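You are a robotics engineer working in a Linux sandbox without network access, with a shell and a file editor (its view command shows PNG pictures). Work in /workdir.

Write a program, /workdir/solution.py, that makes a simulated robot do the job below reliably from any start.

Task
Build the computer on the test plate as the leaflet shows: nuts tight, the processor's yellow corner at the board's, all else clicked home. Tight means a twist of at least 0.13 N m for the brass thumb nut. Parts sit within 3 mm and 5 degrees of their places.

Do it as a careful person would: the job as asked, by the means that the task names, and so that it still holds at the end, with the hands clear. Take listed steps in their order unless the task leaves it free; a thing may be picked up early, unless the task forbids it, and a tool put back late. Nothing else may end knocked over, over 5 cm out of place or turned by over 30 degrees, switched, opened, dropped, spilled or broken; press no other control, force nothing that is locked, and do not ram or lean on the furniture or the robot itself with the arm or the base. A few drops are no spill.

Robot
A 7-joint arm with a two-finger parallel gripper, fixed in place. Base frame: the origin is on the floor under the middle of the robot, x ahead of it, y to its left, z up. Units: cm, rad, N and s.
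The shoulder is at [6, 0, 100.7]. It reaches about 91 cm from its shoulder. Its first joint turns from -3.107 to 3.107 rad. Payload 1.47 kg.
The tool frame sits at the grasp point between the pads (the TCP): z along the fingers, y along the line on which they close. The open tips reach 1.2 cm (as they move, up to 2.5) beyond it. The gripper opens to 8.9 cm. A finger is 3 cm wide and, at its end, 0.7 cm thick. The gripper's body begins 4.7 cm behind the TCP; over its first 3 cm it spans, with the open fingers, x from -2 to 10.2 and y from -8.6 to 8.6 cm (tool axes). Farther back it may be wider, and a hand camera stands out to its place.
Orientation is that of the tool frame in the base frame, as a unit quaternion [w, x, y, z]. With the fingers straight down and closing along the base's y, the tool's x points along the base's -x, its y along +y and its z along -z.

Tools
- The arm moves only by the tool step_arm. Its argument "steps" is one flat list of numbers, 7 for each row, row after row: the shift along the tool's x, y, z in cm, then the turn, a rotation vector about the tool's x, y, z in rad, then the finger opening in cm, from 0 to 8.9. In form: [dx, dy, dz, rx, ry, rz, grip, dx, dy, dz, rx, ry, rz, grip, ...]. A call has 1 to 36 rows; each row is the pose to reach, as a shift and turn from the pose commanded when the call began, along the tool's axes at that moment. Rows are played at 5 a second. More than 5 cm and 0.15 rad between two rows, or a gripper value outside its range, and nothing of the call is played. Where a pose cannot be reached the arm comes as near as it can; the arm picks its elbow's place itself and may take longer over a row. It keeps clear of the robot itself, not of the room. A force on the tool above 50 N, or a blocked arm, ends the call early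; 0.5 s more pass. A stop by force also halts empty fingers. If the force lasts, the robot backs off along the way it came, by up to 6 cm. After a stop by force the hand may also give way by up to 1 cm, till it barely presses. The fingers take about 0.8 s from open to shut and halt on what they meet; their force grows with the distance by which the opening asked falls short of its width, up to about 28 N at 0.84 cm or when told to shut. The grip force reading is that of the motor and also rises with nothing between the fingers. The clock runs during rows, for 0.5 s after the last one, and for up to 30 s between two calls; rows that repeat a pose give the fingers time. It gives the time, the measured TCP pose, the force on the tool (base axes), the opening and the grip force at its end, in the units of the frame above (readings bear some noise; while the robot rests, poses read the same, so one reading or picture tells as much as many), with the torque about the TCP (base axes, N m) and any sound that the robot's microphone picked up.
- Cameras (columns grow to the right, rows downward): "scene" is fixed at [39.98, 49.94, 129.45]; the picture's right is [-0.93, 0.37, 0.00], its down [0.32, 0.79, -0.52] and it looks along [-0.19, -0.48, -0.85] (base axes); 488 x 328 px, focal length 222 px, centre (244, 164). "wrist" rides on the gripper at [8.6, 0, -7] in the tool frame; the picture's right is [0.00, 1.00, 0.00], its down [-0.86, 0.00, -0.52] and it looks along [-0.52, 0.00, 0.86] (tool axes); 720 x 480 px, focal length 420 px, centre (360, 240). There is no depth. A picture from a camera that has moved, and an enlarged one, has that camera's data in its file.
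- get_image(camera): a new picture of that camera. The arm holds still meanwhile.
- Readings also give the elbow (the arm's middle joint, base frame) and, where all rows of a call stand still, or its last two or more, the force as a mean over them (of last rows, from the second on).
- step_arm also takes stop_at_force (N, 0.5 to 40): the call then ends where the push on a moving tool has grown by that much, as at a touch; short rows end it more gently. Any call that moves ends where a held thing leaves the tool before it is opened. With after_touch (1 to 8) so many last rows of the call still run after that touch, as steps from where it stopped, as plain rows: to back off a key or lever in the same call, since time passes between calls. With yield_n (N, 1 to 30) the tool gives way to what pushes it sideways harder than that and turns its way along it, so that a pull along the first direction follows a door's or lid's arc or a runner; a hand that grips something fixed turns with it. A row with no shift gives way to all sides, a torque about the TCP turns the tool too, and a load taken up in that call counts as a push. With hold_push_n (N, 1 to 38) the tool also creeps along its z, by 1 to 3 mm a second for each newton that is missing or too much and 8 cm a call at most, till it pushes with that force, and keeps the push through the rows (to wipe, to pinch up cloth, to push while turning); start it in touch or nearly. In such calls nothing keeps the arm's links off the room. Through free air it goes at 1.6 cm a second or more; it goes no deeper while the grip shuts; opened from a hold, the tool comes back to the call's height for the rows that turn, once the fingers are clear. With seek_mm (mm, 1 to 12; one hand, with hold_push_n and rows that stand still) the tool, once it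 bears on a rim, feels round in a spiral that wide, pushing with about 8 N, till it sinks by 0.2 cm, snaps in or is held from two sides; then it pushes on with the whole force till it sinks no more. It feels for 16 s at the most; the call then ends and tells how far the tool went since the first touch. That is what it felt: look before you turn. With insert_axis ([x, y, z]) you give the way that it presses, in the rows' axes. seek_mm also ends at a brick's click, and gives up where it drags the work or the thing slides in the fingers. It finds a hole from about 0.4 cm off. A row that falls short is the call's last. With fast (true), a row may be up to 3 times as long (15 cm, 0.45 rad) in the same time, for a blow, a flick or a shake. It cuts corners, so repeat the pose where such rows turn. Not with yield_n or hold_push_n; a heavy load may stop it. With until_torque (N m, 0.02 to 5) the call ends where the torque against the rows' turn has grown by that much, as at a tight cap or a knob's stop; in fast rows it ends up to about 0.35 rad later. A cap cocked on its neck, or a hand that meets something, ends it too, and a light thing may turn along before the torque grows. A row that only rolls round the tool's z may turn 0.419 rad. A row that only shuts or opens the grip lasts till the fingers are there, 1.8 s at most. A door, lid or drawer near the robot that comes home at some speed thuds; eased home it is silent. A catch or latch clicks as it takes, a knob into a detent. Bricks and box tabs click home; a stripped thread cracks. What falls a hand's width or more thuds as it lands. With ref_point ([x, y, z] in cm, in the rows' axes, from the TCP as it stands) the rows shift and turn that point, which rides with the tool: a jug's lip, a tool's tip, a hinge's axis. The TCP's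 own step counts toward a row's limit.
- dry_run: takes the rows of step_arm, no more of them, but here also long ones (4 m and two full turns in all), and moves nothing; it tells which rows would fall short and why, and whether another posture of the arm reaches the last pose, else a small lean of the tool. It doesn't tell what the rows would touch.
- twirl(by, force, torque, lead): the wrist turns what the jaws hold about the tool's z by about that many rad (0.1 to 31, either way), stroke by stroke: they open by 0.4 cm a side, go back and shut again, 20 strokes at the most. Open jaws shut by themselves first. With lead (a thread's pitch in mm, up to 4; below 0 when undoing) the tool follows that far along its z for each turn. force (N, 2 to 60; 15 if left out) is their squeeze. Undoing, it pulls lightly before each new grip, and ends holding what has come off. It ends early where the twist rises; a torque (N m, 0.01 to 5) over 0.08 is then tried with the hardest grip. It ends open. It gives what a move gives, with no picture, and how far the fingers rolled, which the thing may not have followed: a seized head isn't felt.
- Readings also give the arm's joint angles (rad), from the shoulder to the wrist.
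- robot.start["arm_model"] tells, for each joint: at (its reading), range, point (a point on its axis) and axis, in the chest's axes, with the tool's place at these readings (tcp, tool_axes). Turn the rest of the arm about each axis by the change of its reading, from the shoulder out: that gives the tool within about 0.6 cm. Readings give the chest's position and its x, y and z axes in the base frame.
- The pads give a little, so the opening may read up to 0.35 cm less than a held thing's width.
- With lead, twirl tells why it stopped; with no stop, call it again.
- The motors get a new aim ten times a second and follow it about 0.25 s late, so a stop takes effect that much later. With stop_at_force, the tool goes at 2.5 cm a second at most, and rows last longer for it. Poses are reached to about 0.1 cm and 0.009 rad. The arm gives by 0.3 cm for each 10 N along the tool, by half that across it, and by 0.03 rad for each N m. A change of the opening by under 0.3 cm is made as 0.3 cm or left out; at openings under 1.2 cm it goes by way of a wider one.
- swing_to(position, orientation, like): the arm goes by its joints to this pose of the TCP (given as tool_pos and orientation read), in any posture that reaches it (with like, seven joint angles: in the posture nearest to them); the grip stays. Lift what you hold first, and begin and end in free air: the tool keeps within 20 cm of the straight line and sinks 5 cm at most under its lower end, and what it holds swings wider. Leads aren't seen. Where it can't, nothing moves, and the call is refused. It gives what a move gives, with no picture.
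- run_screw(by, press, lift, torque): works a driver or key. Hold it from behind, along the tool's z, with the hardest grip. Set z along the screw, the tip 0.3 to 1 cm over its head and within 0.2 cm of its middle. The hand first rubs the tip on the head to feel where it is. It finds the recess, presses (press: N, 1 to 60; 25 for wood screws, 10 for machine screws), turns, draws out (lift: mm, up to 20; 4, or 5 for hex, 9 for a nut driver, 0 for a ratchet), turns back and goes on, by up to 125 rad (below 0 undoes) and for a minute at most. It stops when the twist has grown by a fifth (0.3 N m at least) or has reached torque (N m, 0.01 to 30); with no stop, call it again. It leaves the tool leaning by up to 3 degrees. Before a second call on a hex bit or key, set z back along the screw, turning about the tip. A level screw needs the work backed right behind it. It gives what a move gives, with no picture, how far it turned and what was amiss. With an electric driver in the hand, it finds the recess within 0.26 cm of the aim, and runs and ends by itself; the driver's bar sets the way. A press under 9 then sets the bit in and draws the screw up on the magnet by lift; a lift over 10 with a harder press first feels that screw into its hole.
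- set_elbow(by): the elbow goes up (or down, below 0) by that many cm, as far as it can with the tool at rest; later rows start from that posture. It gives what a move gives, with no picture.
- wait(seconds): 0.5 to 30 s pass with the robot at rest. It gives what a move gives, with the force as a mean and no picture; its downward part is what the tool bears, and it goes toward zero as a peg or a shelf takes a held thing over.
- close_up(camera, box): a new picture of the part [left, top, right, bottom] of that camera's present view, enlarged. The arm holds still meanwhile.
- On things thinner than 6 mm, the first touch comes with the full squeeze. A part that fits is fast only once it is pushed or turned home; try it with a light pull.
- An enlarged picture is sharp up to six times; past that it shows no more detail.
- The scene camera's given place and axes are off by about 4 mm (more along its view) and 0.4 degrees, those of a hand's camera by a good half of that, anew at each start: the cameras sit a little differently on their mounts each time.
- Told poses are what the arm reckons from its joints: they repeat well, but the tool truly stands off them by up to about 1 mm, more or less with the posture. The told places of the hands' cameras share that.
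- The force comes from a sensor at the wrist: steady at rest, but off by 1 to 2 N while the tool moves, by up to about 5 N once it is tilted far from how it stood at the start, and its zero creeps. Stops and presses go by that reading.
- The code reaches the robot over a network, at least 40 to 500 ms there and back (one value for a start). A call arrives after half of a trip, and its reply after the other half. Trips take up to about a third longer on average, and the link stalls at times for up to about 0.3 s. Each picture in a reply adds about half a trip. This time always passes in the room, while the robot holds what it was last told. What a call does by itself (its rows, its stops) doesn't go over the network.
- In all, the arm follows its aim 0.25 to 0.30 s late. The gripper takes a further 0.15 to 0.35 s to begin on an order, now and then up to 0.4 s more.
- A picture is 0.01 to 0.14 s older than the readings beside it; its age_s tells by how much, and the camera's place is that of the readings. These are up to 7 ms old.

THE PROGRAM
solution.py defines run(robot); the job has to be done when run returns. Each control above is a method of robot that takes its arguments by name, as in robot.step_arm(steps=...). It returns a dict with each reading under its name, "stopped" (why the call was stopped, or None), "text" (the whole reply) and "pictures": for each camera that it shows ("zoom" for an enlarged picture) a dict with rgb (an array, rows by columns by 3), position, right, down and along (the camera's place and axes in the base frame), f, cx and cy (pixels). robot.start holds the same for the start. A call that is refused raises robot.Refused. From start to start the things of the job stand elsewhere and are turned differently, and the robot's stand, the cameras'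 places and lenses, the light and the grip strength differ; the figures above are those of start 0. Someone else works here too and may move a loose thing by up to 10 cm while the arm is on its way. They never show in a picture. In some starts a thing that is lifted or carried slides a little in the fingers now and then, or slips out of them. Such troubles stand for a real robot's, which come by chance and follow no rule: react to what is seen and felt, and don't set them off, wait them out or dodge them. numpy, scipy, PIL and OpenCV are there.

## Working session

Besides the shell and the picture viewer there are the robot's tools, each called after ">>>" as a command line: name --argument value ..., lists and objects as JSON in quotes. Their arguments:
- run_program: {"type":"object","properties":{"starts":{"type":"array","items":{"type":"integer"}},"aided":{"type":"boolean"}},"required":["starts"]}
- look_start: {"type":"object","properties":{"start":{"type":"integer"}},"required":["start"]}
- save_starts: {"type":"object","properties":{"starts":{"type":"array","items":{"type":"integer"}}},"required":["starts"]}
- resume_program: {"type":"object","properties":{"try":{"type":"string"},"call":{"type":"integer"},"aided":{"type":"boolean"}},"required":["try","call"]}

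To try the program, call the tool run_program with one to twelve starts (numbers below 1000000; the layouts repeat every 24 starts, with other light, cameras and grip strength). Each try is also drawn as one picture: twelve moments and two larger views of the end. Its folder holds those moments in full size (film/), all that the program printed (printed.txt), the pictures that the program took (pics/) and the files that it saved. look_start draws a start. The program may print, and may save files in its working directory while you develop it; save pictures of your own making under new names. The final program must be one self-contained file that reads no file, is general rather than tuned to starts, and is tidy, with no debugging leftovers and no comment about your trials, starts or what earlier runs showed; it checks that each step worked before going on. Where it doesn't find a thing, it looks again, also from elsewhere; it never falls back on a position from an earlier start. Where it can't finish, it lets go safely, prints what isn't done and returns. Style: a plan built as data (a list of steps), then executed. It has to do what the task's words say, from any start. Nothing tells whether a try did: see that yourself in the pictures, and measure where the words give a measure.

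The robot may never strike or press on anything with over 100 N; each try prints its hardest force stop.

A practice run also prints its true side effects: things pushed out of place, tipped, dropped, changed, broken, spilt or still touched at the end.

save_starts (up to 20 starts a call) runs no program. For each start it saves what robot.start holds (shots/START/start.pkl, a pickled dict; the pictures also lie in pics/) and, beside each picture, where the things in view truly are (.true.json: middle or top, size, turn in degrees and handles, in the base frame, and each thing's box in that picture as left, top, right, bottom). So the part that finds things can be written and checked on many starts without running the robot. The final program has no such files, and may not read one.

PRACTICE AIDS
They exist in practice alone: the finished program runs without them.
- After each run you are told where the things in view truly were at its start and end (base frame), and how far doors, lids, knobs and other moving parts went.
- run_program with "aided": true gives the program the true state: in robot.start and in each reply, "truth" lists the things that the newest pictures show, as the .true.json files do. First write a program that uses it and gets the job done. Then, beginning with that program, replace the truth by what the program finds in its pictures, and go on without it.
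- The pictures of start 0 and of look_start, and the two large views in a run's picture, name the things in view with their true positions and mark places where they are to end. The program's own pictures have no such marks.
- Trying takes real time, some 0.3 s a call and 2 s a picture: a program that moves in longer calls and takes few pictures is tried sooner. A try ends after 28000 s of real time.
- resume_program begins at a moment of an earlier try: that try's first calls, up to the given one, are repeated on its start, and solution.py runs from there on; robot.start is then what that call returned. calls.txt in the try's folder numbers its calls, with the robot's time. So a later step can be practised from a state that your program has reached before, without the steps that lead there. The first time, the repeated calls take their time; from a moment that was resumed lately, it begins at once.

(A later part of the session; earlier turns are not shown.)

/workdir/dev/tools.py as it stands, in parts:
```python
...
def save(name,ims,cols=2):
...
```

>>> run_program --starts '[0,1,3,8,18]' --aided true

```text
start 0: the program ran to its end; ended at 517 s after 250 calls; force stops 0; side effects: none; picture: runs/029_start0/film.png
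truly, at the start (base frame, cm): test plate middle [64.4, 27.6, 75.5], turned -91.0 degrees; motherboard middle [62.5, 56.0, 78.1], turned -108.0 degrees; processor middle [60.8, -4.6, 76.0], turned -94.0 degrees; brass thumb nut middle [46.4, 25.4, 75.0], turned -112.0 degrees; brass thumb nut middle [48.7, 36.8, 75.0], turned 104.0 degrees; brass thumb nut middle [45.7, 15.8, 75.0], turned 26.0 degrees; brass thumb nut middle [50.3, 11.6, 75.0], turned -136.0 degrees; coin cell middle [66.8, -5.0, 76.0], turned -94.0 degrees; heat sink middle [47.2, 4.8, 75.5], turned -1.0 degrees; processor fan middle [48.3, -11.8, 74.7], turned 123.0 degrees; red memory module middle [60.8, 6.4, 76.4], turned -94.0 degrees; red memory module middle [64.8, 6.1, 76.4], turned -94.0 degrees; yellow power module middle [65.1, -10.7, 74.9], turned -94.0 degrees; purple licence dongle middle [72.5, -5.4, 76.9], turned -94.0 degrees; blue graphics card middle [72.8, 5.6, 77.7], turned 176.0 degrees
truly, at the end (base frame, cm): test plate middle [64.4, 27.6, 75.5], turned -91.0 degrees; motherboard middle [64.4, 27.6, 77.6], turned -91.0 degrees; brass thumb nut middle [48.2, 33.5, 75.0], turned 68.0 degrees; brass thumb nut middle [48.7, 36.8, 75.0], turned 104.0 degrees; board rest middle [62.5, 56.0, 75.2], turned -108.0 degrees; leaflet middle [91.5, 32.9, 87.3], turned -99.0 degrees
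Stopped: the first nut could not be fitted. Not done: first nut, second nut, third nut, fourth nut, processor, coin cell, heat sink, fan, second memory module, first memory module, dongle, power module, graphics card
end 516.5

start 1: the program ran to its end; ended at 2433 s after 1296 calls; force stops 0; side effects: none; picture: runs/029_start1/film.png
truly, at the start (base frame, cm): test plate middle [68.6, 28.5, 75.5], turned -173.0 degrees; motherboard middle [65.1, 54.8, 78.1], turned -102.0 degrees; processor middle [66.5, -4.0, 76.0], turned -90.0 degrees; brass thumb nut middle [49.7, 36.7, 75.0], turned 106.0 degrees; brass thumb nut middle [52.1, 26.0, 75.0], turned -48.0 degrees; brass thumb nut middle [50.8, 21.2, 75.0], turned -175.0 degrees; brass thumb nut middle [52.1, 16.1, 75.0], turned 38.0 degrees; coin cell middle [72.5, -3.9, 76.0], turned -90.0 degrees; heat sink middle [56.5, 6.7, 75.5], turned 38.0 degrees; processor fan middle [56.4, -11.1, 74.7], turned -60.0 degrees; red memory module middle [65.7, 7.0, 76.4], turned -90.0 degrees; red memory module middle [69.7, 7.0, 76.4], turned -90.0 degrees; yellow power module middle [72.3, -10.0, 74.9], turned -63.0 degrees; blue graphics card middle [77.7, 7.1, 77.7], turned -180.0 degrees
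truly, at the end (base frame, cm): test plate middle [67.5, 31.9, 75.5], turned 173.0 degrees; motherboard middle [67.6, 31.9, 77.6], turned 173.0 degrees; brass thumb nut middle [57.0, 24.6, 77.2], turned -167.0 degrees; brass thumb nut middle [59.2, 41.5, 77.2], turned 67.0 degrees; brass thumb nut middle [75.9, 22.3, 77.2], turned 180.0 degrees; brass thumb nut middle [78.0, 39.1, 77.2], turned 52.0 degrees; coin cell middle [61.8, 34.0, 76.8], turned 4.0 degrees; heat sink middle [66.9, 30.0, 78.5], turned -7.0 degrees; processor fan middle [66.9, 30.0, 80.4], turned -98.0 degrees; red memory module middle [68.5, 38.7, 78.0], turned 173.0 degrees; red memory module middle [68.2, 36.2, 78.0], turned 173.0 degrees; yellow power module middle [61.7, 19.9, 75.8], turned -123.0 degrees; purple licence dongle middle [61.0, 28.0, 78.7], turned 174.0 degrees; blue graphics card middle [77.8, 7.1, 77.7], turned -180.0 degrees; parts holder middle [72.0, 3.9, 75.3], turned -90.0 degrees
truly, parts that move: spares box right front ear turns from 90 (shut) to 0 (open) degrees: -0 at the start, -0 to -0 on the way, 0 at the end; spares box inner wall turns from 90 (shut) to 0 (open) degrees: 0 at the start, 0 to 0 on the way, 0 at the end; spares box wall top turns from 90 (shut) to 0 (open) degrees: -0 at the start, -0 to -0 on the way, 0 at the end; spares box right side turns from 90 (shut) to 0 (open) degrees: 0 at the start, 0 to 0 on the way, 0 at the end; spares box front wall turns from 90 (shut) to 0 (open) degrees: 0 at the start, 0 to 0 on the way, 0 at the end
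Stopped: the power module could not be fitted. Not done: power module, graphics card
end 2433.1

start 3: the program ran to its end; ended at 1396 s after 808 calls; force stops 0; side effects: none; picture: runs/029_start3/film.png
truly, at the start (base frame, cm): test plate middle [61.0, 36.5, 75.5], turned 173.0 degrees; motherboard middle [60.2, 65.5, 78.1], turned -77.0 degrees; processor middle [57.5, 3.5, 76.0], turned -89.0 degrees; brass thumb nut middle [43.9, 46.9, 75.0], turned 140.0 degrees; brass thumb nut middle [41.1, 39.6, 75.0], turned -16.0 degrees; brass thumb nut middle [38.8, 33.3, 75.0], turned 163.0 degrees; brass thumb nut middle [44.1, 24.3, 75.0], turned -126.0 degrees; heat sink middle [42.1, 11.8, 75.5], turned 167.0 degrees; processor fan middle [42.7, 3.1, 74.7], turned 125.0 degrees; red memory module middle [56.6, 14.5, 76.4], turned -89.0 degrees; red memory module middle [60.6, 14.5, 76.4], turned -89.0 degrees; yellow power module middle [37.7, 21.0, 74.6], turned 56.0 degrees; blue graphics card middle [68.6, 14.7, 77.7], turned -179.0 degrees
truly, at the end (base frame, cm): test plate middle [60.9, 36.5, 75.5], turned 173.0 degrees; motherboard middle [60.9, 36.5, 77.6], turned 173.0 degrees; heat sink middle [60.2, 34.6, 78.5], turned 173.0 degrees; processor fan middle [60.2, 34.6, 80.4], turned 83.0 degrees; red memory module middle [61.7, 43.3, 78.0], turned 173.0 degrees; red memory module middle [61.4, 40.8, 78.0], turned 173.0 degrees; yellow power module middle [37.7, 21.0, 74.6], turned 56.0 degrees; purple licence dongle middle [67.6, 5.0, 75.5], turned -85.0 degrees; blue graphics card middle [68.6, 14.7, 77.7], turned -179.0 degrees; parts holder middle [62.9, 11.4, 75.3], turned -89.0 degrees; encoder middle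 [68.9, -9.7, 75.2], turned -85.0 degrees; bulb pack middle [62.2, -9.7, 75.0], turned -92.0 degrees; sensor pack middle [55.5, -9.7, 75.1], turned -88.0 degrees; fuse pack middle [48.8, -9.7, 74.9], turned -94.0 degrees; spares box inner wall middle [54.6, -18.3, 74.1], turned to 0.0 degrees (shut 90.0, open 0.0); spares box left front ear middle [66.6, -23.6, 74.1], turned to -0.0 degrees (shut 90.0, open 0.0)
truly, parts that move: spares box right front ear turns from 90 (shut) to 0 (open) degrees: -0 at the start, -0 to -0 on the way, -0 at the end; spares box right side turns from 90 (shut) to 0 (open) degrees: 0 at the start, 0 to 0 on the way, 0 at the end; spares box inner wall turns from 90 (shut) to 0 (open) degrees: 0 at the start, 0 to 0 on the way, 0 at the end; spares box wall top turns from 90 (shut) to 0 (open) degrees: -0 at the start, -0 to -0 on the way, -0 at the end; spares box left front ear turns from 90 (shut) to 0 (open) degrees: -0 at the start, -0 to -0 on the way, -0 at the end
Stopped: the dongle could not be fitted. Not done: dongle, power module, graphics card
end 1396.0

start 8: the program ran to its end; ended at 1728 s after 823 calls; force stops 0; side effects: none; picture: runs/029_start8/film.png
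truly, at the start (base frame, cm): test plate middle [67.5, 25.9, 75.5], turned 2.0 degrees; motherboard middle [62.8, 52.1, 78.1], turned -96.0 degrees; processor middle [60.0, -6.0, 76.0], turned -95.0 degrees; brass thumb nut middle [42.8, 16.1, 75.0], turned -117.0 degrees; coin cell middle [66.0, -6.5, 76.0], turned -95.0 degrees; heat sink middle [48.5, -3.0, 75.5], turned -49.0 degrees; processor fan middle [52.1, -16.1, 74.7], turned 71.0 degrees; red memory module middle [60.2, 5.0, 76.4], turned -95.0 degrees; red memory module middle [64.2, 4.7, 76.4], turned -95.0 degrees; yellow power module middle [50.5, 12.9, 74.6], turned -151.0 degrees; purple licence dongle middle [71.7, -7.0, 76.9], turned -95.0 degrees; blue graphics card middle [72.2, 4.0, 77.7], turned 175.0 degrees; relay middle [47.1, -24.9, 75.1], turned -87.0 degrees; fuse pack middle [53.8, -24.7, 74.9], turned -94.0 degrees; sensor pack middle [60.5, -24.7, 75.1], turned -88.0 degrees; spares box right front ear middle [47.5, -38.6, 74.1], turned to -0.0 degrees (shut 90.0, open 0.0)
truly, at the end (base frame, cm): test plate middle [67.5, 25.8, 75.5], turned 2.0 degrees; motherboard middle [67.6, 25.8, 77.6], turned 2.0 degrees; brass thumb nut middle [58.3, 17.0, 77.2], turned -41.0 degrees; coin cell middle [73.6, 24.7, 76.8], turned -88.0 degrees; heat sink middle [68.0, 27.9, 78.5], turned 2.0 degrees; processor fan middle [68.0, 27.9, 80.4], turned 92.0 degrees; red memory module middle [67.8, 19.0, 78.0], turned 2.0 degrees; red memory module middle [67.7, 21.5, 78.0], turned 2.0 degrees; yellow power module middle [50.5, 12.9, 74.6], turned -151.0 degrees; purple licence dongle middle [69.5, -4.0, 75.2], turned -94.0 degrees; blue graphics card middle [72.2, 4.0, 77.7], turned 175.0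 degrees; parts holder middle [66.2, 1.3, 75.3], turned -95.0 degrees; encoder middle [73.9, -24.7, 75.2], turned -85.0 degrees; bulb pack middle [67.2, -24.7, 75.0], turned -92.0 degrees; sensor pack middle [60.5, -24.7, 75.1], turned -88.0 degrees; fuse pack middle [53.8, -24.7, 74.9], turned -94.0 degrees
truly, parts that move: spares box right front ear turns from 90 (shut) to 0 (open) degrees: -0 at the start, -0 to -0 on the way, -0 at the end; spares box inner wall turns from 90 (shut) to 0 (open) degrees: 0 at the start, 0 to 0 on the way, 0 at the end; spares box wall top turns from 90 (shut) to 0 (open) degrees: -0 at the start, -0 to -0 on the way, -0 at the end
Stopped: the dongle could not be fitted. Not done: dongle, power module, graphics card
end 1728.2

start 18: the program ran to its end; ended at 288 s after 142 calls; force stops 0; side effects: none; picture: runs/029_start18/film.png
truly, at the start (base frame, cm): test plate middle [67.4, 34.3, 75.5], turned -87.0 degrees; motherboard middle [66.7, 61.2, 78.1], turned -103.0 degrees; processor middle [66.6, -4.2, 76.0], turned -84.0 degrees; brass thumb nut middle [51.4, 40.5, 75.0], turned -121.0 degrees; brass thumb nut middle [47.3, 36.6, 75.0], turned -79.0 degrees; brass thumb nut middle [53.1, 31.7, 75.0], turned 175.0 degrees; brass thumb nut middle [49.2, 23.8, 75.0], turned 144.0 degrees; coin cell middle [72.6, -3.6, 76.0], turned -84.0 degrees; heat sink middle [56.1, 13.4, 75.5], turned -97.0 degrees; processor fan middle [48.7, 8.1, 74.7], turned 89.0 degrees; red memory module middle [64.8, 6.7, 76.4], turned -84.0 degrees; red memory module middle [68.8, 7.1, 76.4], turned -84.0 degrees; yellow power module middle [56.7, 4.0, 74.6], turned -107.0 degrees; purple licence dongle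 middle [78.2, -3.1, 76.9], turned -84.0 degrees; blue graphics card middle [76.7, 7.8, 77.7], turned -174.0 degrees; parts holder middle [71.3, 4.1, 75.3], turned -84.0 degrees
truly, at the end (base frame, cm): test plate middle [67.4, 34.3, 75.5], turned -87.0 degrees; motherboard middle [67.4, 34.3, 77.6], turned -86.0 degrees; processor middle [66.6, -4.2, 76.0], turned -84.0 degrees; brass thumb nut middle [46.9, 47.1, 74.9], turned -142.0 degrees; brass thumb nut middle [47.3, 36.6, 75.0], turned -79.0 degrees; brass thumb nut middle [53.1, 31.7, 75.0], turned 175.0 degrees; brass thumb nut middle [49.2, 23.8, 75.0], turned 144.0 degrees; heat sink middle [56.1, 13.4, 75.5], turned -97.0 degrees; processor fan middle [48.7, 8.1, 74.7], turned 89.0 degrees; red memory module middle [64.8, 6.7, 76.4], turned -84.0 degrees; red memory module middle [68.8, 7.1, 76.4], turned -84.0 degrees; yellow power module middle [56.7, 4.0, 74.6], turned -107.0 degrees; blue graphics card middle [76.7, 7.8, 77.7], turned -174.0 degrees; parts holder middle [71.3, 4.1, 75.3], turned -84.0 degrees; board rest middle [66.6, 61.2, 75.2], turned -103.0 degrees
truly, parts that move: spares box right front ear turns from 90 (shut) to 0 (open) degrees: -0 at the start, -0 to -0 on the way, -0 at the end
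 ~~~~^^^^
  File "solution.py", line 1786, in main
    def main(robot): real_run(robot)
                     ~~~~~~~~^^^^^^^
  File "solution.py", line 1724, in run
    Job(robot).carry_out(PLAN)
    ~~~~~~~~~~~~~~~~~~~~^^^^^^
  File "solution.py", line 1387, in carry_out
    self.attempt(pending[0])
    ~~~~~~~~~~~~^^^^^^^^^^^^
  File "solution.py", line 1417, in attempt
    self.back_off(part)
    ~~~~~~~~~~~~~^^^^^^
  File "solution.py", line 1430, in back_off
    self.bench.fallen.setdefault(part.name, [part.pose] + [self.move.source] * bool(self.move))
                                                           ^^^^^^^^^^^^^^^^
AttributeError: 'NoneType' object has no attribute 'source'

end 287.7
```

```bash
cd /workdir/runs; for s in 0 18; do echo "== $s"; grep -vE "   see (survey|confirm|hover)|stroke|candidate" 029_start$s/log.txt | cut -c1-230 | head -90 | tail -n +8; done
```

```text
== 0
[64 159]    see refit test plate (64.44,27.61,74.03|-90.4 t0.0)  true-est=[-0.04 -0.01  0.02] yaw=-91.0 tilt=0
[67 162] refit motherboard 0.899
[67 162]    see refit motherboard (62.56,56.02,76.69|-108.1 t0.0)  true-est=[-0.06 -0.02  0.  ] yaw=-108.0 tilt=0
[67 162] plan motherboard to 0 cost 1.624 1.492 ahead 0.000 direct 3.116
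[67 162] move [77.29  0.85 79.48  0.11 -0.26  0.41] [59.72  0.48 78.98  0.25 -0.13  1.08] 3.280 True 0.000 False
[70 167] refit motherboard 0.912
[70 167]    see refit motherboard (62.57,55.98,76.71|-108.1 t0.0)  true-est=[-0.07  0.02 -0.02] yaw=-108.0 tilt=0
[74 173] grip 3.190 3.280 [ 0.02  0.   -0.  ] [-0.72 -0.74  0.75]
[75 175] lift False [-0.9 -0.8 -2.7]
[80 184] held motherboard 0.889 [ 0.04  0.02 -0.03] [-1.    3.33 -3.34] 3.190 [1.36 1.38 1.36]
[82 186] held motherboard 0.895 [ 0.04  0.02 -0.03] [-0.73  3.32 -3.41] 3.190 [1.37 1.39 1.38]
[85 193] lowered True [ 0.02 -0.02  0.08] [-0.81 -1.16 -1.87]
[97 210] refit motherboard 0.911
[97 210]    see refit motherboard (64.42,27.63,76.28|-90.4 t0.0)  true-est=[-0.02 -0.03 -0.09] yaw=-91.0 tilt=0
[97 210] refit test plate 0.693
[97 210]    see refit test plate (64.48,27.63,74.02|-90.4 t0.0)  true-est=[-0.08 -0.03  0.03] yaw=-91.0 tilt=0
[97 210] SEATED board [ 0.   -0.06  0.1 ] [-0.  0.  0.]
[97 210] STATE 97 1
[101 215] refit first nut 0.935
[101 215]    see refit first nut (46.38,25.38,74.02|-9.3 t0.0)  true-est=[ 0.02  0.02 -0.06] yaw=-112.0 tilt=0
[101 215] plan first nut to 0 cost 0.178 3.327 ahead 0.000 direct 3.505
[101 215] move [47.42  0.56 77.53  0.01 -0.21  0.06] [69.25  0.26 79.68  0.21 -0.    1.57] 1.860 True 3.142 False
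[104 220] refit first nut 0.008
[104 220]    see refit first nut (46.62,24.78,74.02|35.7 t0.0)  true-est=[ 1.58  8.52 -0.06] yaw=77.0 tilt=180
[104 220] TROUBLE first nut the first nut is no longer where it was
[105 220]    see trouble first nut (46.62,24.78,74.02|35.7 t0.0)  true-est=[ 1.58  8.52 -0.06] yaw=77.0 tilt=180
[107 224] LOST first nut
[128 257] scrutinised [(0.6, '(48.25,33.33,76.14|1.3 t180.0)'), (0.59, '(48.25,33.33,76.13|1.1 t180.0)'), (0.43, '(48.02,33.11,74.02|-5.1 t0.0)'), (0.37, '(47.08,34.35,74.93|103.9 t90.0)'), (0.34, '(48.18,33.61,74.02|9.3 t0.0)'), 
[128 257]    see found  (48.21,33.36,72.88|-23.1 t1.5) 
[129 257]    see FOUND first nut (48.21,33.36,72.88|-23.1 t1.5)  true-est=[-0.03 -0.04  1.08] yaw=77.0 tilt=180
[129 257] plan first nut to 0 cost 2.890 3.983 ahead 0.000 direct 6.873
[129 257] move [53.86  0.67 76.79 -0.17  0.06 -1.86] [69.25  0.26 80.08  0.21 -0.    1.56] 1.860 True 3.142 False
[133 269] refit first nut 0.719
[133 269]    see refit first nut (48.21,33.38,72.88|102.1 t1.5)  true-est=[-0.02 -0.05  1.08] yaw=77.0 tilt=180
[137 276] grip 1.840 1.860 [ 0.  0. -0.] [ 0.65  0.27 -0.47]
[138 278] lift False [ 0.5  0.2 -1.1]
[143 289] confirm motherboard 0.907 [-0.03 -0.04  0.06]
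[143 289] held first nut 0.476 [-0.01  0.02 -0.05] [0.19 1.5  0.02] 1.800 [0.72 0.78 0.77 0.4  0.38]
[145 291] held first nut 0.524 [ 0.    0.02 -0.06] [ 0.76 -1.45  0.16] 1.800 [0.82 0.84 0.85 0.08 0.18]
[145 291] confirm motherboard 0.915 [ 0.01 -0.    0.03]
[148 298] lowered True [ 0.04 -0.01 -0.29] [-0.8  -0.74  0.94]
[149 316] seek None [-0.76 -1.04  5.94]
[151 318] eased [-0.1  0.4  3.6]
[151 318] after seek [ 0.03  0.33 -0.31] [-0.1  0.4  3.6]
[151 318] TROUBLE first nut the first nut did not slip onto its stud
[152 318]    see trouble first nut (73.15,18.08,75.96|-75.4 t0.1)  true-est=[-0.05  0.02  1.  ] yaw=-120.0 tilt=179
[157 326] confirm motherboard 0.907 [ 0.01  0.01 -0.  ]
[157 326] held first nut 0.476 [-0.02  0.01  0.02] [-0.37  2.89 -0.08] 1.800 [0.75 0.79 0.81 0.24 0.25]
[159 328] held first nut 0.548 [ 0.02  0.01 -0.03] [ 0.11 -2.25  0.03] 1.800 [0.93 0.94 0.92 0.16 0.06]
[159 328] confirm motherboard 0.900 [-0.   -0.01  0.02]
[162 335] lowered False [-0.08  0.06 -0.29] [-0.18 -0.68  2.37]
[162 335] TROUBLE first nut the first nut touched nothing
[163 335]    see trouble first nut (72.87,18.12,75.99|-75.3 t0.5)  true-est=[ 0.03 -0.01  1.07] yaw=-120.0 tilt=178
[168 342] confirm motherboard 0.901 [ 0.01 -0.01  0.  ]
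[168 342] held first nut 0.452 [-0.02  0.    0.03] [0.28 2.1  0.02] 1.800 [ 0.74  0.78  0.79 -0.04  0.29]
[170 344] held first nut 0.500 [ 0.01  0.   -0.01] [ 0.6  -0.86  0.13] 1.800 [0.82 0.84 0.83 0.17 0.25]
[170 344] confirm motherboard 0.950 [-0.01  0.   -0.01]
[173 351] lowered False [-0.1   0.07 -0.24] [-0.54 -1.03  2.91]
[173 351] TROUBLE first nut the first nut touched nothing
[174 351]    see trouble first nut (72.87,18.14,76.02|-75.3 t0.4)  true-est=[ 0.02 -0.04  0.94] yaw=-120.0 tilt=178
[179 358] confirm motherboard 0.882 [-0.01  0.    0.02]
[179 358] held first nut 0.415 [ 0.    0.   -0.01] [-0.55  1.27 -0.11] 1.800 [0.69 0.7  0.68 0.13 0.22]
[181 360] held first nut 0.524 [0.02 0.01 0.  ] [0.19 7.72 0.01] 1.800 [0.85 0.89 0.87 0.11 0.19]
[181 360] confirm motherboard 0.908 [0.01 0.01 0.  ]
[184 368] lowered False [-0.04  0.04 -0.28] [-0.52 -0.78  2.58]
[184 368] TROUBLE first nut the first nut touched nothing
[185 368]    see trouble first nut (72.87,18.09,76.01|-75.4 t0.3)  true-est=[-0.07 -0.08  0.95] yaw=-120.0 tilt=179
[190 375] confirm motherboard 0.912 [-0.02 -0.01 -0.01]
[190 375] held first nut 0.439 [-0.   -0.01 -0.03] [-0.95 -0.27 -0.21] 1.800 [ 0.73  0.74  0.7  -0.05  0.21]
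[192 376] held first nut 0.500 [ 0.01 -0.   -0.03] [ 0.16 -1.47 -0.  ] 1.800 [0.82 0.84 0.82 0.08 0.22]
[192 376] confirm motherboard 0.914 [-0.01  0.01  0.02]
[195 384] lowered False [-0.    0.05 -0.24] [-0.08 -0.81  2.44]
[195 384] TROUBLE first nut the first nut touched nothing
[196 384]    see trouble first nut (72.87,18.05,76.04|-75.4 t0.2)  true-est=[-0.06 -0.05  0.92] yaw=-120.0 tilt=179
[201 391] confirm motherboard 0.918 [ 0.03 -0.03  0.01]
[201 391] held first nut 0.512 [ 0.02  0.   -0.03] [-0.38 -0.91 -0.06] 1.800 [0.8  0.78 0.77 0.14 0.35]
[203 393] held first nut 0.500 [ 0.02 -0.   -0.02] [-0.01  0.13 -0.03] 1.800 [0.82 0.83 0.81 0.15 0.27]
[203 393] confirm motherboard 0.893 [-0.02  0.01 -0.  ]
[206 400] lowered True [-0.02  0.02 -0.24] [-0.48 -1.01  1.01]
[207 417] seek None [-0.56 -1.44  6.09]
[209 420] eased [ 0.2 -1.5  4.6]
[209 420] after seek [-0.4   0.16 -0.22] [ 0.2 -1.5  4.6]
[209 420] TROUBLE first nut the first nut did not slip onto its stud
== 18
[60 148]    see refit motherboard (66.65,61.12,76.68|-103.4 t0.0)  true-est=[0.05 0.08 0.01] yaw=-103.0 tilt=0
[60 148] plan motherboard to 0 cost 4.051 6.514 ahead 0.000 direct 10.565
[60 148] move [83.03  0.84 79.56  0.29 -0.54  0.49] [65.17  0.54 79.06  0.54 -0.28  1.09] 3.280 True 0.000 False
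[63 152] refit motherboard 0.940
[63 152]    see refit motherboard (66.69,61.17,76.70|-103.4 t0.0)  true-est=[ 0.01  0.03 -0.  ] yaw=-103.0 tilt=0
[67 160] grip 3.210 3.280 [ 0.02 -0.01 -0.06] [ 1.28  2.06 -1.76]
[68 163] lift False [ 1.4  1.6 -5. ]
[73 174] held motherboard 0.951 [ 0.02 -0.01 -0.12] [-5.05 -1.44  0.4 ] 3.210 [1.63 1.64 1.62]
[75 176] held motherboard 0.929 [ 0.02 -0.01 -0.11] [-5.1  -1.78  0.05] 3.210 [1.61 1.62 1.61]
[78 181] lowered True [-0.04 -0.01  0.72] [ 1.38  1.73 -4.4 ]
[80 186] lowered True [-0.01  0.    0.12] [ 1.71  1.64 -2.7 ]
[92 205] refit motherboard 0.902
[92 205]    see refit motherboard (67.44,34.22,76.28|-86.5 t0.0)  true-est=[-0.04  0.08 -0.08] yaw=-86.0 tilt=0
[92 205] refit test plate 0.709
[92 205]    see refit test plate (67.44,34.27,74.02|-86.7 t0.0)  true-est=[-0.04  0.03  0.03] yaw=-87.0 tilt=0
[92 205] SEATED board [ 0.05 -0.01  0.1 ] [-0.  0.  0.]
[92 205] STATE 92 1
[96 211] refit first nut 0.912
[96 211]    see refit first nut (51.43,40.51,74.03|-1.8 t0.0)  true-est=[-0.03 -0.01 -0.07] yaw=-121.0 tilt=0
[96 211] plan first nut to 0 cost 0.313 5.702 ahead 0.000 direct 6.014
[96 211] move [60.52  0.73 77.59  0.01 -0.28  0.03] [74.64  0.34 79.74  0.19 -0.2   0.77] 1.860 True 1.571 False
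[99 216] refit first nut 0.884
[99 216]    see refit first nut (51.46,40.50,74.04|-135.0 t0.0)  true-est=[-0.06 -0.   -0.08] yaw=-121.0 tilt=0
[103 224] grip 0.000 1.860 [ 0.01 -0.    0.05] [ 0.7   0.95 -0.82]
[103 224] TROUBLE first nut the first nut is not between the fingers as it should be
[104 224]    see trouble first nut (51.46,40.50,74.04|-136.8 t0.0)  true-est=[-4.16 -3.9  -0.08] yaw=-79.0 tilt=0
[106 228] LOST first nut
[128 264] scrutinised [(0.59, '(47.53,46.21,74.91|-48.2 t90.0)'), (0.57, '(47.53,46.21,74.91|-43.0 t90.0)'), (0.4, '(46.57,47.35,76.09|3.1 t180.0)'), (0.28, '(46.72,48.25,74.93|-87.4 t90.0)'), (0.25, '(46.82,47.14,74.01|5.0 t0.0)'
[128 264]    see found  (47.53,46.21,74.91|-48.2 t90.0) 
[138 282] scrutinised [(0.22, '(52.91,32.44,76.10|-2.3 t0.0)'), (0.23, '(52.93,32.39,75.92|-3.4 t0.0)'), (0.9, '(53.14,31.76,73.98|6.3 t0.8)')]
[138 282]    see found  (53.14,31.76,73.98|6.3 t0.8) 
[139 282]    see FOUND first nut (53.14,31.76,73.98|6.3 t0.8)  true-est=[-0.03 -0.05 -0.02] yaw=175.0 tilt=0
[139 282] TROUBLE first nut there is no way to bring the first nut to its place
[140 282]    see trouble first nut (53.14,31.76,73.98|6.3 t0.8)  true-est=[-0.03 -0.05 -0.02] yaw=175.0 tilt=0
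[141 288] Traceback (most recent call last):
  File "solution.py", line 1409, in attempt
    if self.advance(step, part, host):
       ~~~~~~~~~~~~^^^^^^^^^^^^^^^^^^
  File "solution.py", line 1438, in advance
    caught = self.prepare(step, part, host)
  File "solution.py", line 1458, in prepare
    move = plan_move(part, goal, self.stops(part, goal), bench.terrain(part), shunned)
  File "solution.py", line 1069, in plan_move
    raise Trouble(f"there is no way to bring the {part.name} to its place")
<run_path>.Trouble: there is no way to bring the first nut to its place

During handling of the above exception, another exception occurred:

Traceback (most recent call last):
  File "solution.py", line 1783, in run
    try: main(PX)
         ~~~~^^^^
  File "solution.py", line 1786, in main
    def main(robot): real_run(robot)
                     ~~~~~~~~^^^^^^^
  File "solution.py", line 1724, in run
    Job(robot).carry_out(PLAN)
    ~~~~~~~~~~~~~~~~~~~~^^^^^^
  File "solution.py", line 1387, in carry_out
    self.attempt(pending[0])
    ~~~~~~~~~~~~^^^^^^^^^^^^
  File "solution.py", line 1417, in attempt
    self.back_off(part)
    ~~~~~~~~~~~~~^^^^^^
  File "solution.py", line 1430, in back_off
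    self.bench.fallen.setdefault(part.name, [part.pose] + [self.move.source] * bool(self.move))
                                                           ^^^^^^^^^^^^^^^^
AttributeError: 'NoneType' object has no attribute 'source'

[141 288] END cpu 91.398 pics 35 MB 334
```

```bash
cd /workdir/runs; cat > /workdir/dev/sl.sh <<'EOF'
# sl.sh RUN [from [to]] : short log
awk -v a=${2:-0} -v b=${3:-99999} '{n=substr($1,2)+0; if (n>=a && n<=b) print}' /workdir/runs/$1/log.txt | grep -vE "   see (survey|confirm|hover|trouble|found|refit)|stroke|candidate|confirm |eased| lift False|\] seek None" | cut -c1-${W:-170}
EOF
for s in 1 3 8; do echo "== $s"; grep -E "TROUBLE|GAVE|END|Error|LOST|FOUND|left the|SEATED" 029_start$s/log.txt | cut -c1-150 | sed 's/   see //'; done
```

```text
== 1
[88 183] SEATED board [-0.08 -0.07  0.12] [-0.  0. -0.]
[150 314] SEATED first nut 0.916 [0.08 0.09 0.01] [0.   0.   0.03] 0
[300 633] SEATED second nut 0.819 [-0.15  0.01  0.  ] [-0.    0.    0.01] 0
[362 766] SEATED third nut 0.879 [-0.12 -0.08  0.01] [-0.   -0.   -0.03] 0
[514 1097] SEATED fourth nut 0.883 [-0.13  0.06  0.  ] [-0.  0.  0.] 0
[548 1148] SEATED processor 0.792 [-0.06  0.   -0.  ] [-0.    0.   -0.01] 0
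[564 1172] TROUBLE coin cell the coin cell is not between the fingers as it should be
[567 1175]    ! ['stopped in row 4: the held thing left the tool; the commanded pose is now the measured one']
[567 1175] LOST coin cell
[587 1203] FOUND coin cell (72.54,-4.04,75.92|165.6 t0.0)  true-est=[-0.04 -0.06 -0.08] yaw=-93.0 tilt=0
[625 1261] SEATED coin cell 0.991 [-0. -0.  0.] [-0.   -0.    0.01] 1
[654 1313] SEATED heat sink 0.690 [-0.08 -0.01 -0.01] [ 0.    0.   -0.01] 2
[684 1363] SEATED fan 0.645 [-0.06 -0.01  0.  ] [-0.   -0.    0.06] 3
[713 1415] SEATED second memory module 0.946 [-0.01 -0.01 -0.  ] [ 0.  0. -0.] 4
[743 1466] SEATED first memory module 0.966 [-0.02 -0.02 -0.01] [ 0.  0. -0.] 5
[772 1511] SEATED dongle 0.928 [-0.04  0.07  0.  ] [-0.   -0.    0.01] 6
[827 1607] LOST motherboard
[850 1642] TROUBLE power module the arm was stopped on its way: it fell short
[855 1650] LOST power module
[875 1685] FOUND power module (51.07,29.96,74.69|-139.5 t89.2)  true-est=[-0.05 -0.07 -0.12] yaw=6.0 tilt=90
[882 1702] TROUBLE power module the fingers met something on their way round the power module
[885 1706] LOST power module
[904 1738] FOUND power module (51.05,29.97,74.70|-138.9 t89.2)  true-est=[-0.04 -0.07 -0.12] yaw=6.0 tilt=90
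[946 1817] LOST motherboard
[1020 1934] TROUBLE power module the arm was stopped on its way: stopped in row 3: the arm was blocked; the commanded pose is now the measured one
[1025 1943] LOST power module
[1130 2140] FOUND power module (60.40,-14.59,74.76|-165.6 t90.3)  true-est=[-0.03 -0.05 -0.15] yaw=78.0 tilt=90
[1173 2219] LOST motherboard
[1194 2254] TROUBLE power module the arm was stopped on its way: stopped in row 3: the arm was blocked; the commanded pose is now the measured one
[1199 2262] LOST power module
[1224 2301] FOUND power module (43.59,49.82,74.71|-29.5 t90.0)  true-est=[ 0.04 -0.1  -0.11] yaw=29.0 tilt=90
[1267 2387] LOST motherboard
[1288 2422] TROUBLE power module the arm was stopped on its way: stopped in row 3: the arm was blocked; the commanded pose is now the measured one
[1293 2430] GAVE UP the power module could not be fitted
[1295 2433] END cpu 295.799 pics 206 MB 365
== 3
[95 184] SEATED board [ 0.02 -0.08  0.09] [-0. -0. -0.]
[102 194] TROUBLE first nut the first nut is no longer where it was
[105 197] LOST first nut
[126 225] FOUND first nut (45.47,36.50,74.03|14.5 t0.0)  true-est=[ 0.03  0.   -0.07] yaw=153.0 tilt=0
[184 346] SEATED first nut 0.903 [-0.04  0.09  0.  ] [ 0.   -0.    0.02] 0
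[246 466] SEATED second nut 0.949 [-0.03  0.08  0.  ] [-0.   -0.   -0.02] 0
[308 597] SEATED third nut 0.891 [0.02 0.08 0.01] [0.   0.   0.09] 0
[458 892] SEATED fourth nut 0.923 [0.07 0.04 0.  ] [-0.   -0.    0.12] 0
[492 936] SEATED processor 0.888 [-0.05 -0.03 -0.  ] [0. 0. 0.] 0
[533 989] SEATED coin cell 1.000 [-0.  0.  0.] [-0.   -0.    0.01] 1
[562 1036] SEATED heat sink 0.791 [ 0.01 -0.01 -0.01] [ 0.    0.   -0.01] 2
[576 1056]    ! ['heard: thud', 'stopped: the held thing left the tool; the commanded pose is now the measured one']
[576 1056] TROUBLE fan the arm was stopped on its way: the held thing left the tool; the commanded pose is now the measured one
[579 1059] LOST fan
[601 1085] FOUND fan (49.75,8.35,74.02|24.3 t0.0)  true-est=[ 0.05 -0.05 -0.07] yaw=114.0 tilt=0
[626 1126] SEATED fan 0.670 [ 0.04  0.01 -0.  ] [-0.    0.    0.04] 3
[655 1174] SEATED second memory module 0.963 [-0.01 -0.   -0.01] [ 0.  0. -0.] 4
[685 1224] SEATED first memory module 0.990 [-0.   -0.01 -0.01] [0. 0. 0.] 5
[707 1257] TROUBLE dongle the dongle touched nothing
[718 1272] TROUBLE dongle the dongle touched nothing
[729 1286] TROUBLE dongle the dongle touched nothing
[740 1301] TROUBLE dongle the dongle touched nothing
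[751 1316] TROUBLE dongle the dongle touched nothing
[762 1330] TROUBLE dongle the dongle touched nothing
[773 1345] TROUBLE dongle the dongle touched nothing
[784 1360] TROUBLE dongle the dongle touched nothing
[795 1375] TROUBLE dongle the dongle touched nothing
[798 1378] GAVE UP the dongle could not be fitted
[807 1396] END cpu 145.470 pics 118 MB 336
== 8
[99 218] SEATED board [ 0.07 -0.01  0.13] [ 0. -0. -0.]
[245 547] SEATED first nut 0.847 [ 0.07 -0.07  0.  ] [-0.   -0.   -0.11] 0
[257 569] TROUBLE second nut the second nut is not between the fingers as it should be
[260 573] LOST second nut
[283 611] FOUND second nut (41.95,10.60,74.03|13.1 t0.0)  true-est=[-0.05  0.   -0.07] yaw=-120.0 tilt=0
[341 747] SEATED second nut 0.913 [ 0.09 -0.02  0.01] [-0.    0.    0.07] 0
[446 1023] SEATED third nut 0.918 [0.01 0.08 0.  ] [ 0.   -0.   -0.01] 0
[508 1170] SEATED fourth nut 0.878 [0.1  0.02 0.01] [ 0.    0.   -0.01] 0
[542 1224] SEATED processor 0.858 [0.04 0.   0.  ] [-0. -0.  0.] 0
[583 1290] SEATED coin cell 1.000 [ 0.02 -0.01  0.01] [-0.  0. -0.] 1
[612 1354] SEATED heat sink 0.792 [-0.01 -0.01 -0.01] [0. 0. 0.] 2
[641 1407] SEATED fan 0.663 [0.06 0.01 0.  ] [-0.   -0.   -0.04] 3
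[670 1463] SEATED second memory module 0.948 [ 0.01 -0.02 -0.  ] [-0.   -0.   -0.01] 4
[699 1522] SEATED first memory module 0.986 [ 0.02 -0.02  0.  ] [-0. -0.  0.] 5
[722 1563] TROUBLE dongle the dongle touched nothing
[733 1581] TROUBLE dongle the dongle touched nothing
[744 1599] TROUBLE dongle the dongle touched nothing
[755 1616] TROUBLE dongle the dongle touched nothing
[766 1634] TROUBLE dongle the dongle touched nothing
[777 1652] TROUBLE dongle the dongle touched nothing
[788 1669] TROUBLE dongle the dongle touched nothing
[799 1687] TROUBLE dongle the dongle touched nothing
[810 1705] TROUBLE dongle the dongle touched nothing
[813 1710] GAVE UP the dongle could not be fitted
[822 1728] END cpu 137.691 pics 111 MB 400
```

```bash
cd /workdir/dev; sh sl.sh 029_start3 686 720; grep "see hover" ../runs/029_start3/log.txt | tail -n 2; echo; sh sl.sh 029_start1 773 856; grep -E "^(82[0-9]|84[5-9]|850) " ../runs/029_start1/mycalls.txt | cut -c1-260; grep -E "^\[82[0-9]" ../runs/029_start1/log.txt | cut -c1-200; ls ../runs/029_start1 | grep -E "v08[2-5]"; ls ../runs/029_start3 | grep -E "v070"
```

```text
[689 1229] refit dongle 0.910
[689 1229] plan dongle to 0 cost 0.235 0.051 ahead 0.000 direct 0.286
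[689 1229] move [63.28  0.06 79.81 -0.    0.    1.53] [58.12  0.59 81.69  0.   -0.   -0.71] 0.900 True 0.000 False
[692 1234] refit dongle 0.906
[696 1240] grip 0.930 0.900 [ 0.03 -0.01 -0.04] [ 0.55  0.17 -0.1 ]
[702 1249] held dongle 0.688 [ 0.   -0.02 -0.03] [1.33 0.57 0.1 ] 0.890 [ 0.81  0.83  0.81  0.8  -0.06  0.21  0.19]
[704 1250] held dongle 0.656 [-0.01  0.08  1.36] [ -4.66 -15.09   1.16] 0.890 [0.52 0.53 0.52 0.17 0.98 0.97 0.93]
[707 1257] lowered False [ 0.03 -0.01 -0.35] [ 0.32  0.18 -0.15]
[707 1257] TROUBLE dongle the dongle touched nothing
[713 1264] held dongle 0.258 [ 0.02 -0.04 -0.01] [ 0.5  -3.38 -0.55] 0.890 [ 0.37  0.36  0.25  0.25  0.23  0.05 -0.  ]
[715 1265] held dongle 0.314 [0.   0.1  1.33] [-1.62  2.84  1.26] 0.890 [ 0.22  0.11  0.14  0.14 -0.    0.46  0.11]
[718 1272] lowered False [-0.    0.03 -0.38] [ 0.2  -0.12 -0.43]
[718 1272] TROUBLE dongle the dongle touched nothing
[790 1366]    see hover dongle (54.19,32.60,78.18|173.0 t0.2)  true-est=[-0.08  0.01 11.72] yaw=173.0 tilt=1
[792 1368]    see hover dongle (54.27,32.39,79.73|172.9 t0.3)  true-est=[-0.06  0.21 10.67] yaw=173.0 tilt=1

[782 1524] refit power module 0.771
[782 1524] plan power module to 6 cost 1.847 1.096 ahead 17.642 direct 26.119
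[782 1524] move [66.17 -0.17 77.15  0.1   0.1  -2.42] [49.18 -0.12 76.84 -0.    0.   -0.41] 4.600 False 0.000 False
[786 1536] refit power module 0.830
[790 1543] grip 4.590 4.600 [-0.07 -0.03 -0.03] [0.32 0.15 0.33]
[810 1574] refit power module 0.744
[810 1574] plan power module to 0 cost 3.904 11.161 ahead 0.000 direct 15.065
[810 1574] move [49.48 -0.12 77.13  0.24  0.51 -0.41] [57.19  0.47 80.07 -0.34 -0.99 -0.34] 4.600 True 0.000 False
[814 1584] refit power module 0.738
[818 1591] grip 4.590 4.600 [-0.01 -0.01 -0.05] [ 0.34 -0.08  0.47]
[827 1607] refit motherboard 0.185
[827 1607] LOST motherboard
[850 1642] TROUBLE power module the arm was stopped on its way: it fell short
[854 1648]    ! ['heard: thud', 'stops so far: 2']
[855 1650] LOST power module
820 1595.2 step_arm n=8 {} p=[55.19, -5.76, 84.16] F=[0.4, 0.3, 0.0] T=[-0.03, 0.06, 0.03] g=4.59/27.6 q=[-0.11  0.64 -0.01  1.49  0.    1.51  0.41] []
821 1598.9 swing_to n=0 {} p=[50.7, 22.52, 84.14] F=[0.5, -0.1, -0.4] T=[0.01, 0.09, 0.06] g=4.59/27.8 q=[ 0.45  0.41  0.02  2.7   0.01 -0.96  0.32] []
822 1601.0 step_arm n=7 {} p=[57.11, 25.78, 83.57] F=[-1.7, -1.0, 7.7] T=[0.09, -0.2, 0.04] g=4.59/27.6 q=[ 0.8   0.63 -0.07  2.35  0.66 -0.91 -0.07] []
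823 1601.9 step_arm n=1 {} p=[57.11, 25.77, 83.52] F=[-1.5, -0.97, 7.29] T=[0.09, -0.19, 0.04] g=4.59/28.2 q=[ 0.79  0.63 -0.07  2.35  0.65 -0.91 -0.07] []
825 1605.7 step_arm n=11 {} p=[63.2, 22.98, 97.52] F=[0.4, -0.1, -0.3] T=[0.01, 0.12, 0.03] g=4.59/27.0 q=[ 1.45  0.4  -1.15  1.98  0.71  0.54 -0.49] []
826 1606.7 step_arm n=1 {} p=[63.19, 22.97, 97.48] F=[0.44, -0.11, -0.29] T=[0.02, 0.11, 0.05] g=4.59/28.3 q=[ 1.45  0.4  -1.15  1.98  0.71  0.54 -0.49] []
828 1608.9 step_arm n=3 {} p=[63.19, 22.97, 97.48] F=[0.5, -0.1, -0.3] T=[0.02, 0.11, 0.04] g=4.59/27.7 q=[ 1.45  0.4  -1.15  1.98  0.71  0.54 -0.49] []
829 1611.2 swing_to n=0 {} p=[64.82, 29.6, 110.45] F=[0.5, 0.1, -0.3] T=[0.0, 0.1, 0.01] g=4.59/28.4 q=[ 0.49  0.45 -0.03  1.13  0.02  1.29  0.68] []
846 1636.5 step_arm n=4 {} p=[68.22, 31.58, 99.78] F=[0.5, -0.2, -0.3] T=[0.04, 0.13, 0.01] g=4.59/28.3 q=[ 0.49  0.8  -0.04  0.82  0.03  1.4   0.64] []
847 1639.3 swing_to n=0 {} p=[56.54, 25.81, 96.0] F=[0.6, -0.7, -0.2] T=[0.1, 0.14, 0.09] g=4.59/28.1 q=[ 0.41  0.03  0.05  2.4  -0.05 -0.04  0.04] []
848 1640.3 step_arm n=1 {} p=[56.38, 26.19, 95.89] F=[0.59, -0.2, -0.24] T=[-0.19, 0.03, -0.15] g=4.59/28.1 q=[ 0.4   0.04  0.07  2.4  -0.01 -0.04  0.01] []
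850 1642.1 step_arm n=3 {} p=[57.67, 23.79, 96.19] F=[13.5, -22.0, 2.9] T=[1.48, 1.21, 1.66] g=4.59/28.3 q=[ 0.38  0.03  0.07  2.4   0.05 -0.04 -0.04] []
[824 1602] confirm motherboard 0.070 [ 0.12  0.09 -0.01]
[824 1602]    see confirm motherboard (68.65,28.81,76.38|-172.1 t0.3)  true-est=[-0.84  2.69 -0.19] yaw=175.0 tilt=0
[827 1607] refit motherboard 0.185
[827 1607]    see refit motherboard (69.39,28.93,76.40|175.2 t0.3)  true-est=[-1.59  2.58 -0.2 ] yaw=175.0 tilt=0
[827 1607] LOST motherboard
v0824_confirm.jpg
v0827_refit.jpg
v0851_trouble.jpg
v0702_confirm.jpg
v0702_hover.jpg
v0704_confirm.jpg
v0704_hover.jpg
v0708_trouble.jpg
```

```bash
cd /workdir/dev; cat vm.py | head -30; python3 - <<'EOF'
from PIL import Image
import numpy as np
fs=['029_start3/v0702_hover.jpg','029_start3/v0704_hover.jpg','029_start1/v0824_confirm.jpg','029_start1/v0851_trouble.jpg']
ims=[np.array(Image.open('/workdir/runs/'+f).resize((720,480))) for f in fs]
Image.fromarray(np.vstack([np.hstack(ims[:2]),np.hstack(ims[2:])])).save('/workdir/view/a.png')
EOF
```

```text
import sys,glob
from PIL import Image, ImageDraw
# usage: vm.py cols scale run:n[tag] ...
cols,sc=int(sys.argv[1]),float(sys.argv[2]); fs=[]
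for a in sys.argv[3:]:
    if ':' in a: run,a=a.split(':')
    n=''.join(c for c in a if c.isdigit()); tag=a[len(n):]
    fs+=sorted(glob.glob(f'/workdir/runs/{run}/v{int(n):04d}_{tag}*.jpg'))[:1]
w,h=int(720*sc),int(480*sc)
M=Image.new('RGB',(w*cols,h*((len(fs)+cols-1)//cols)))
for i,f in enumerate(fs):
    im=Image.open(f).convert('RGB').resize((w,h),Image.LANCZOS)
    ImageDraw.Draw(im).text((3,3),f[14:-4],fill=(255,255,0)); M.paste(im,(w*(i%cols),h*(i//cols)))
M.save('/workdir/view/a.png'); print(len(fs),M.size)
```

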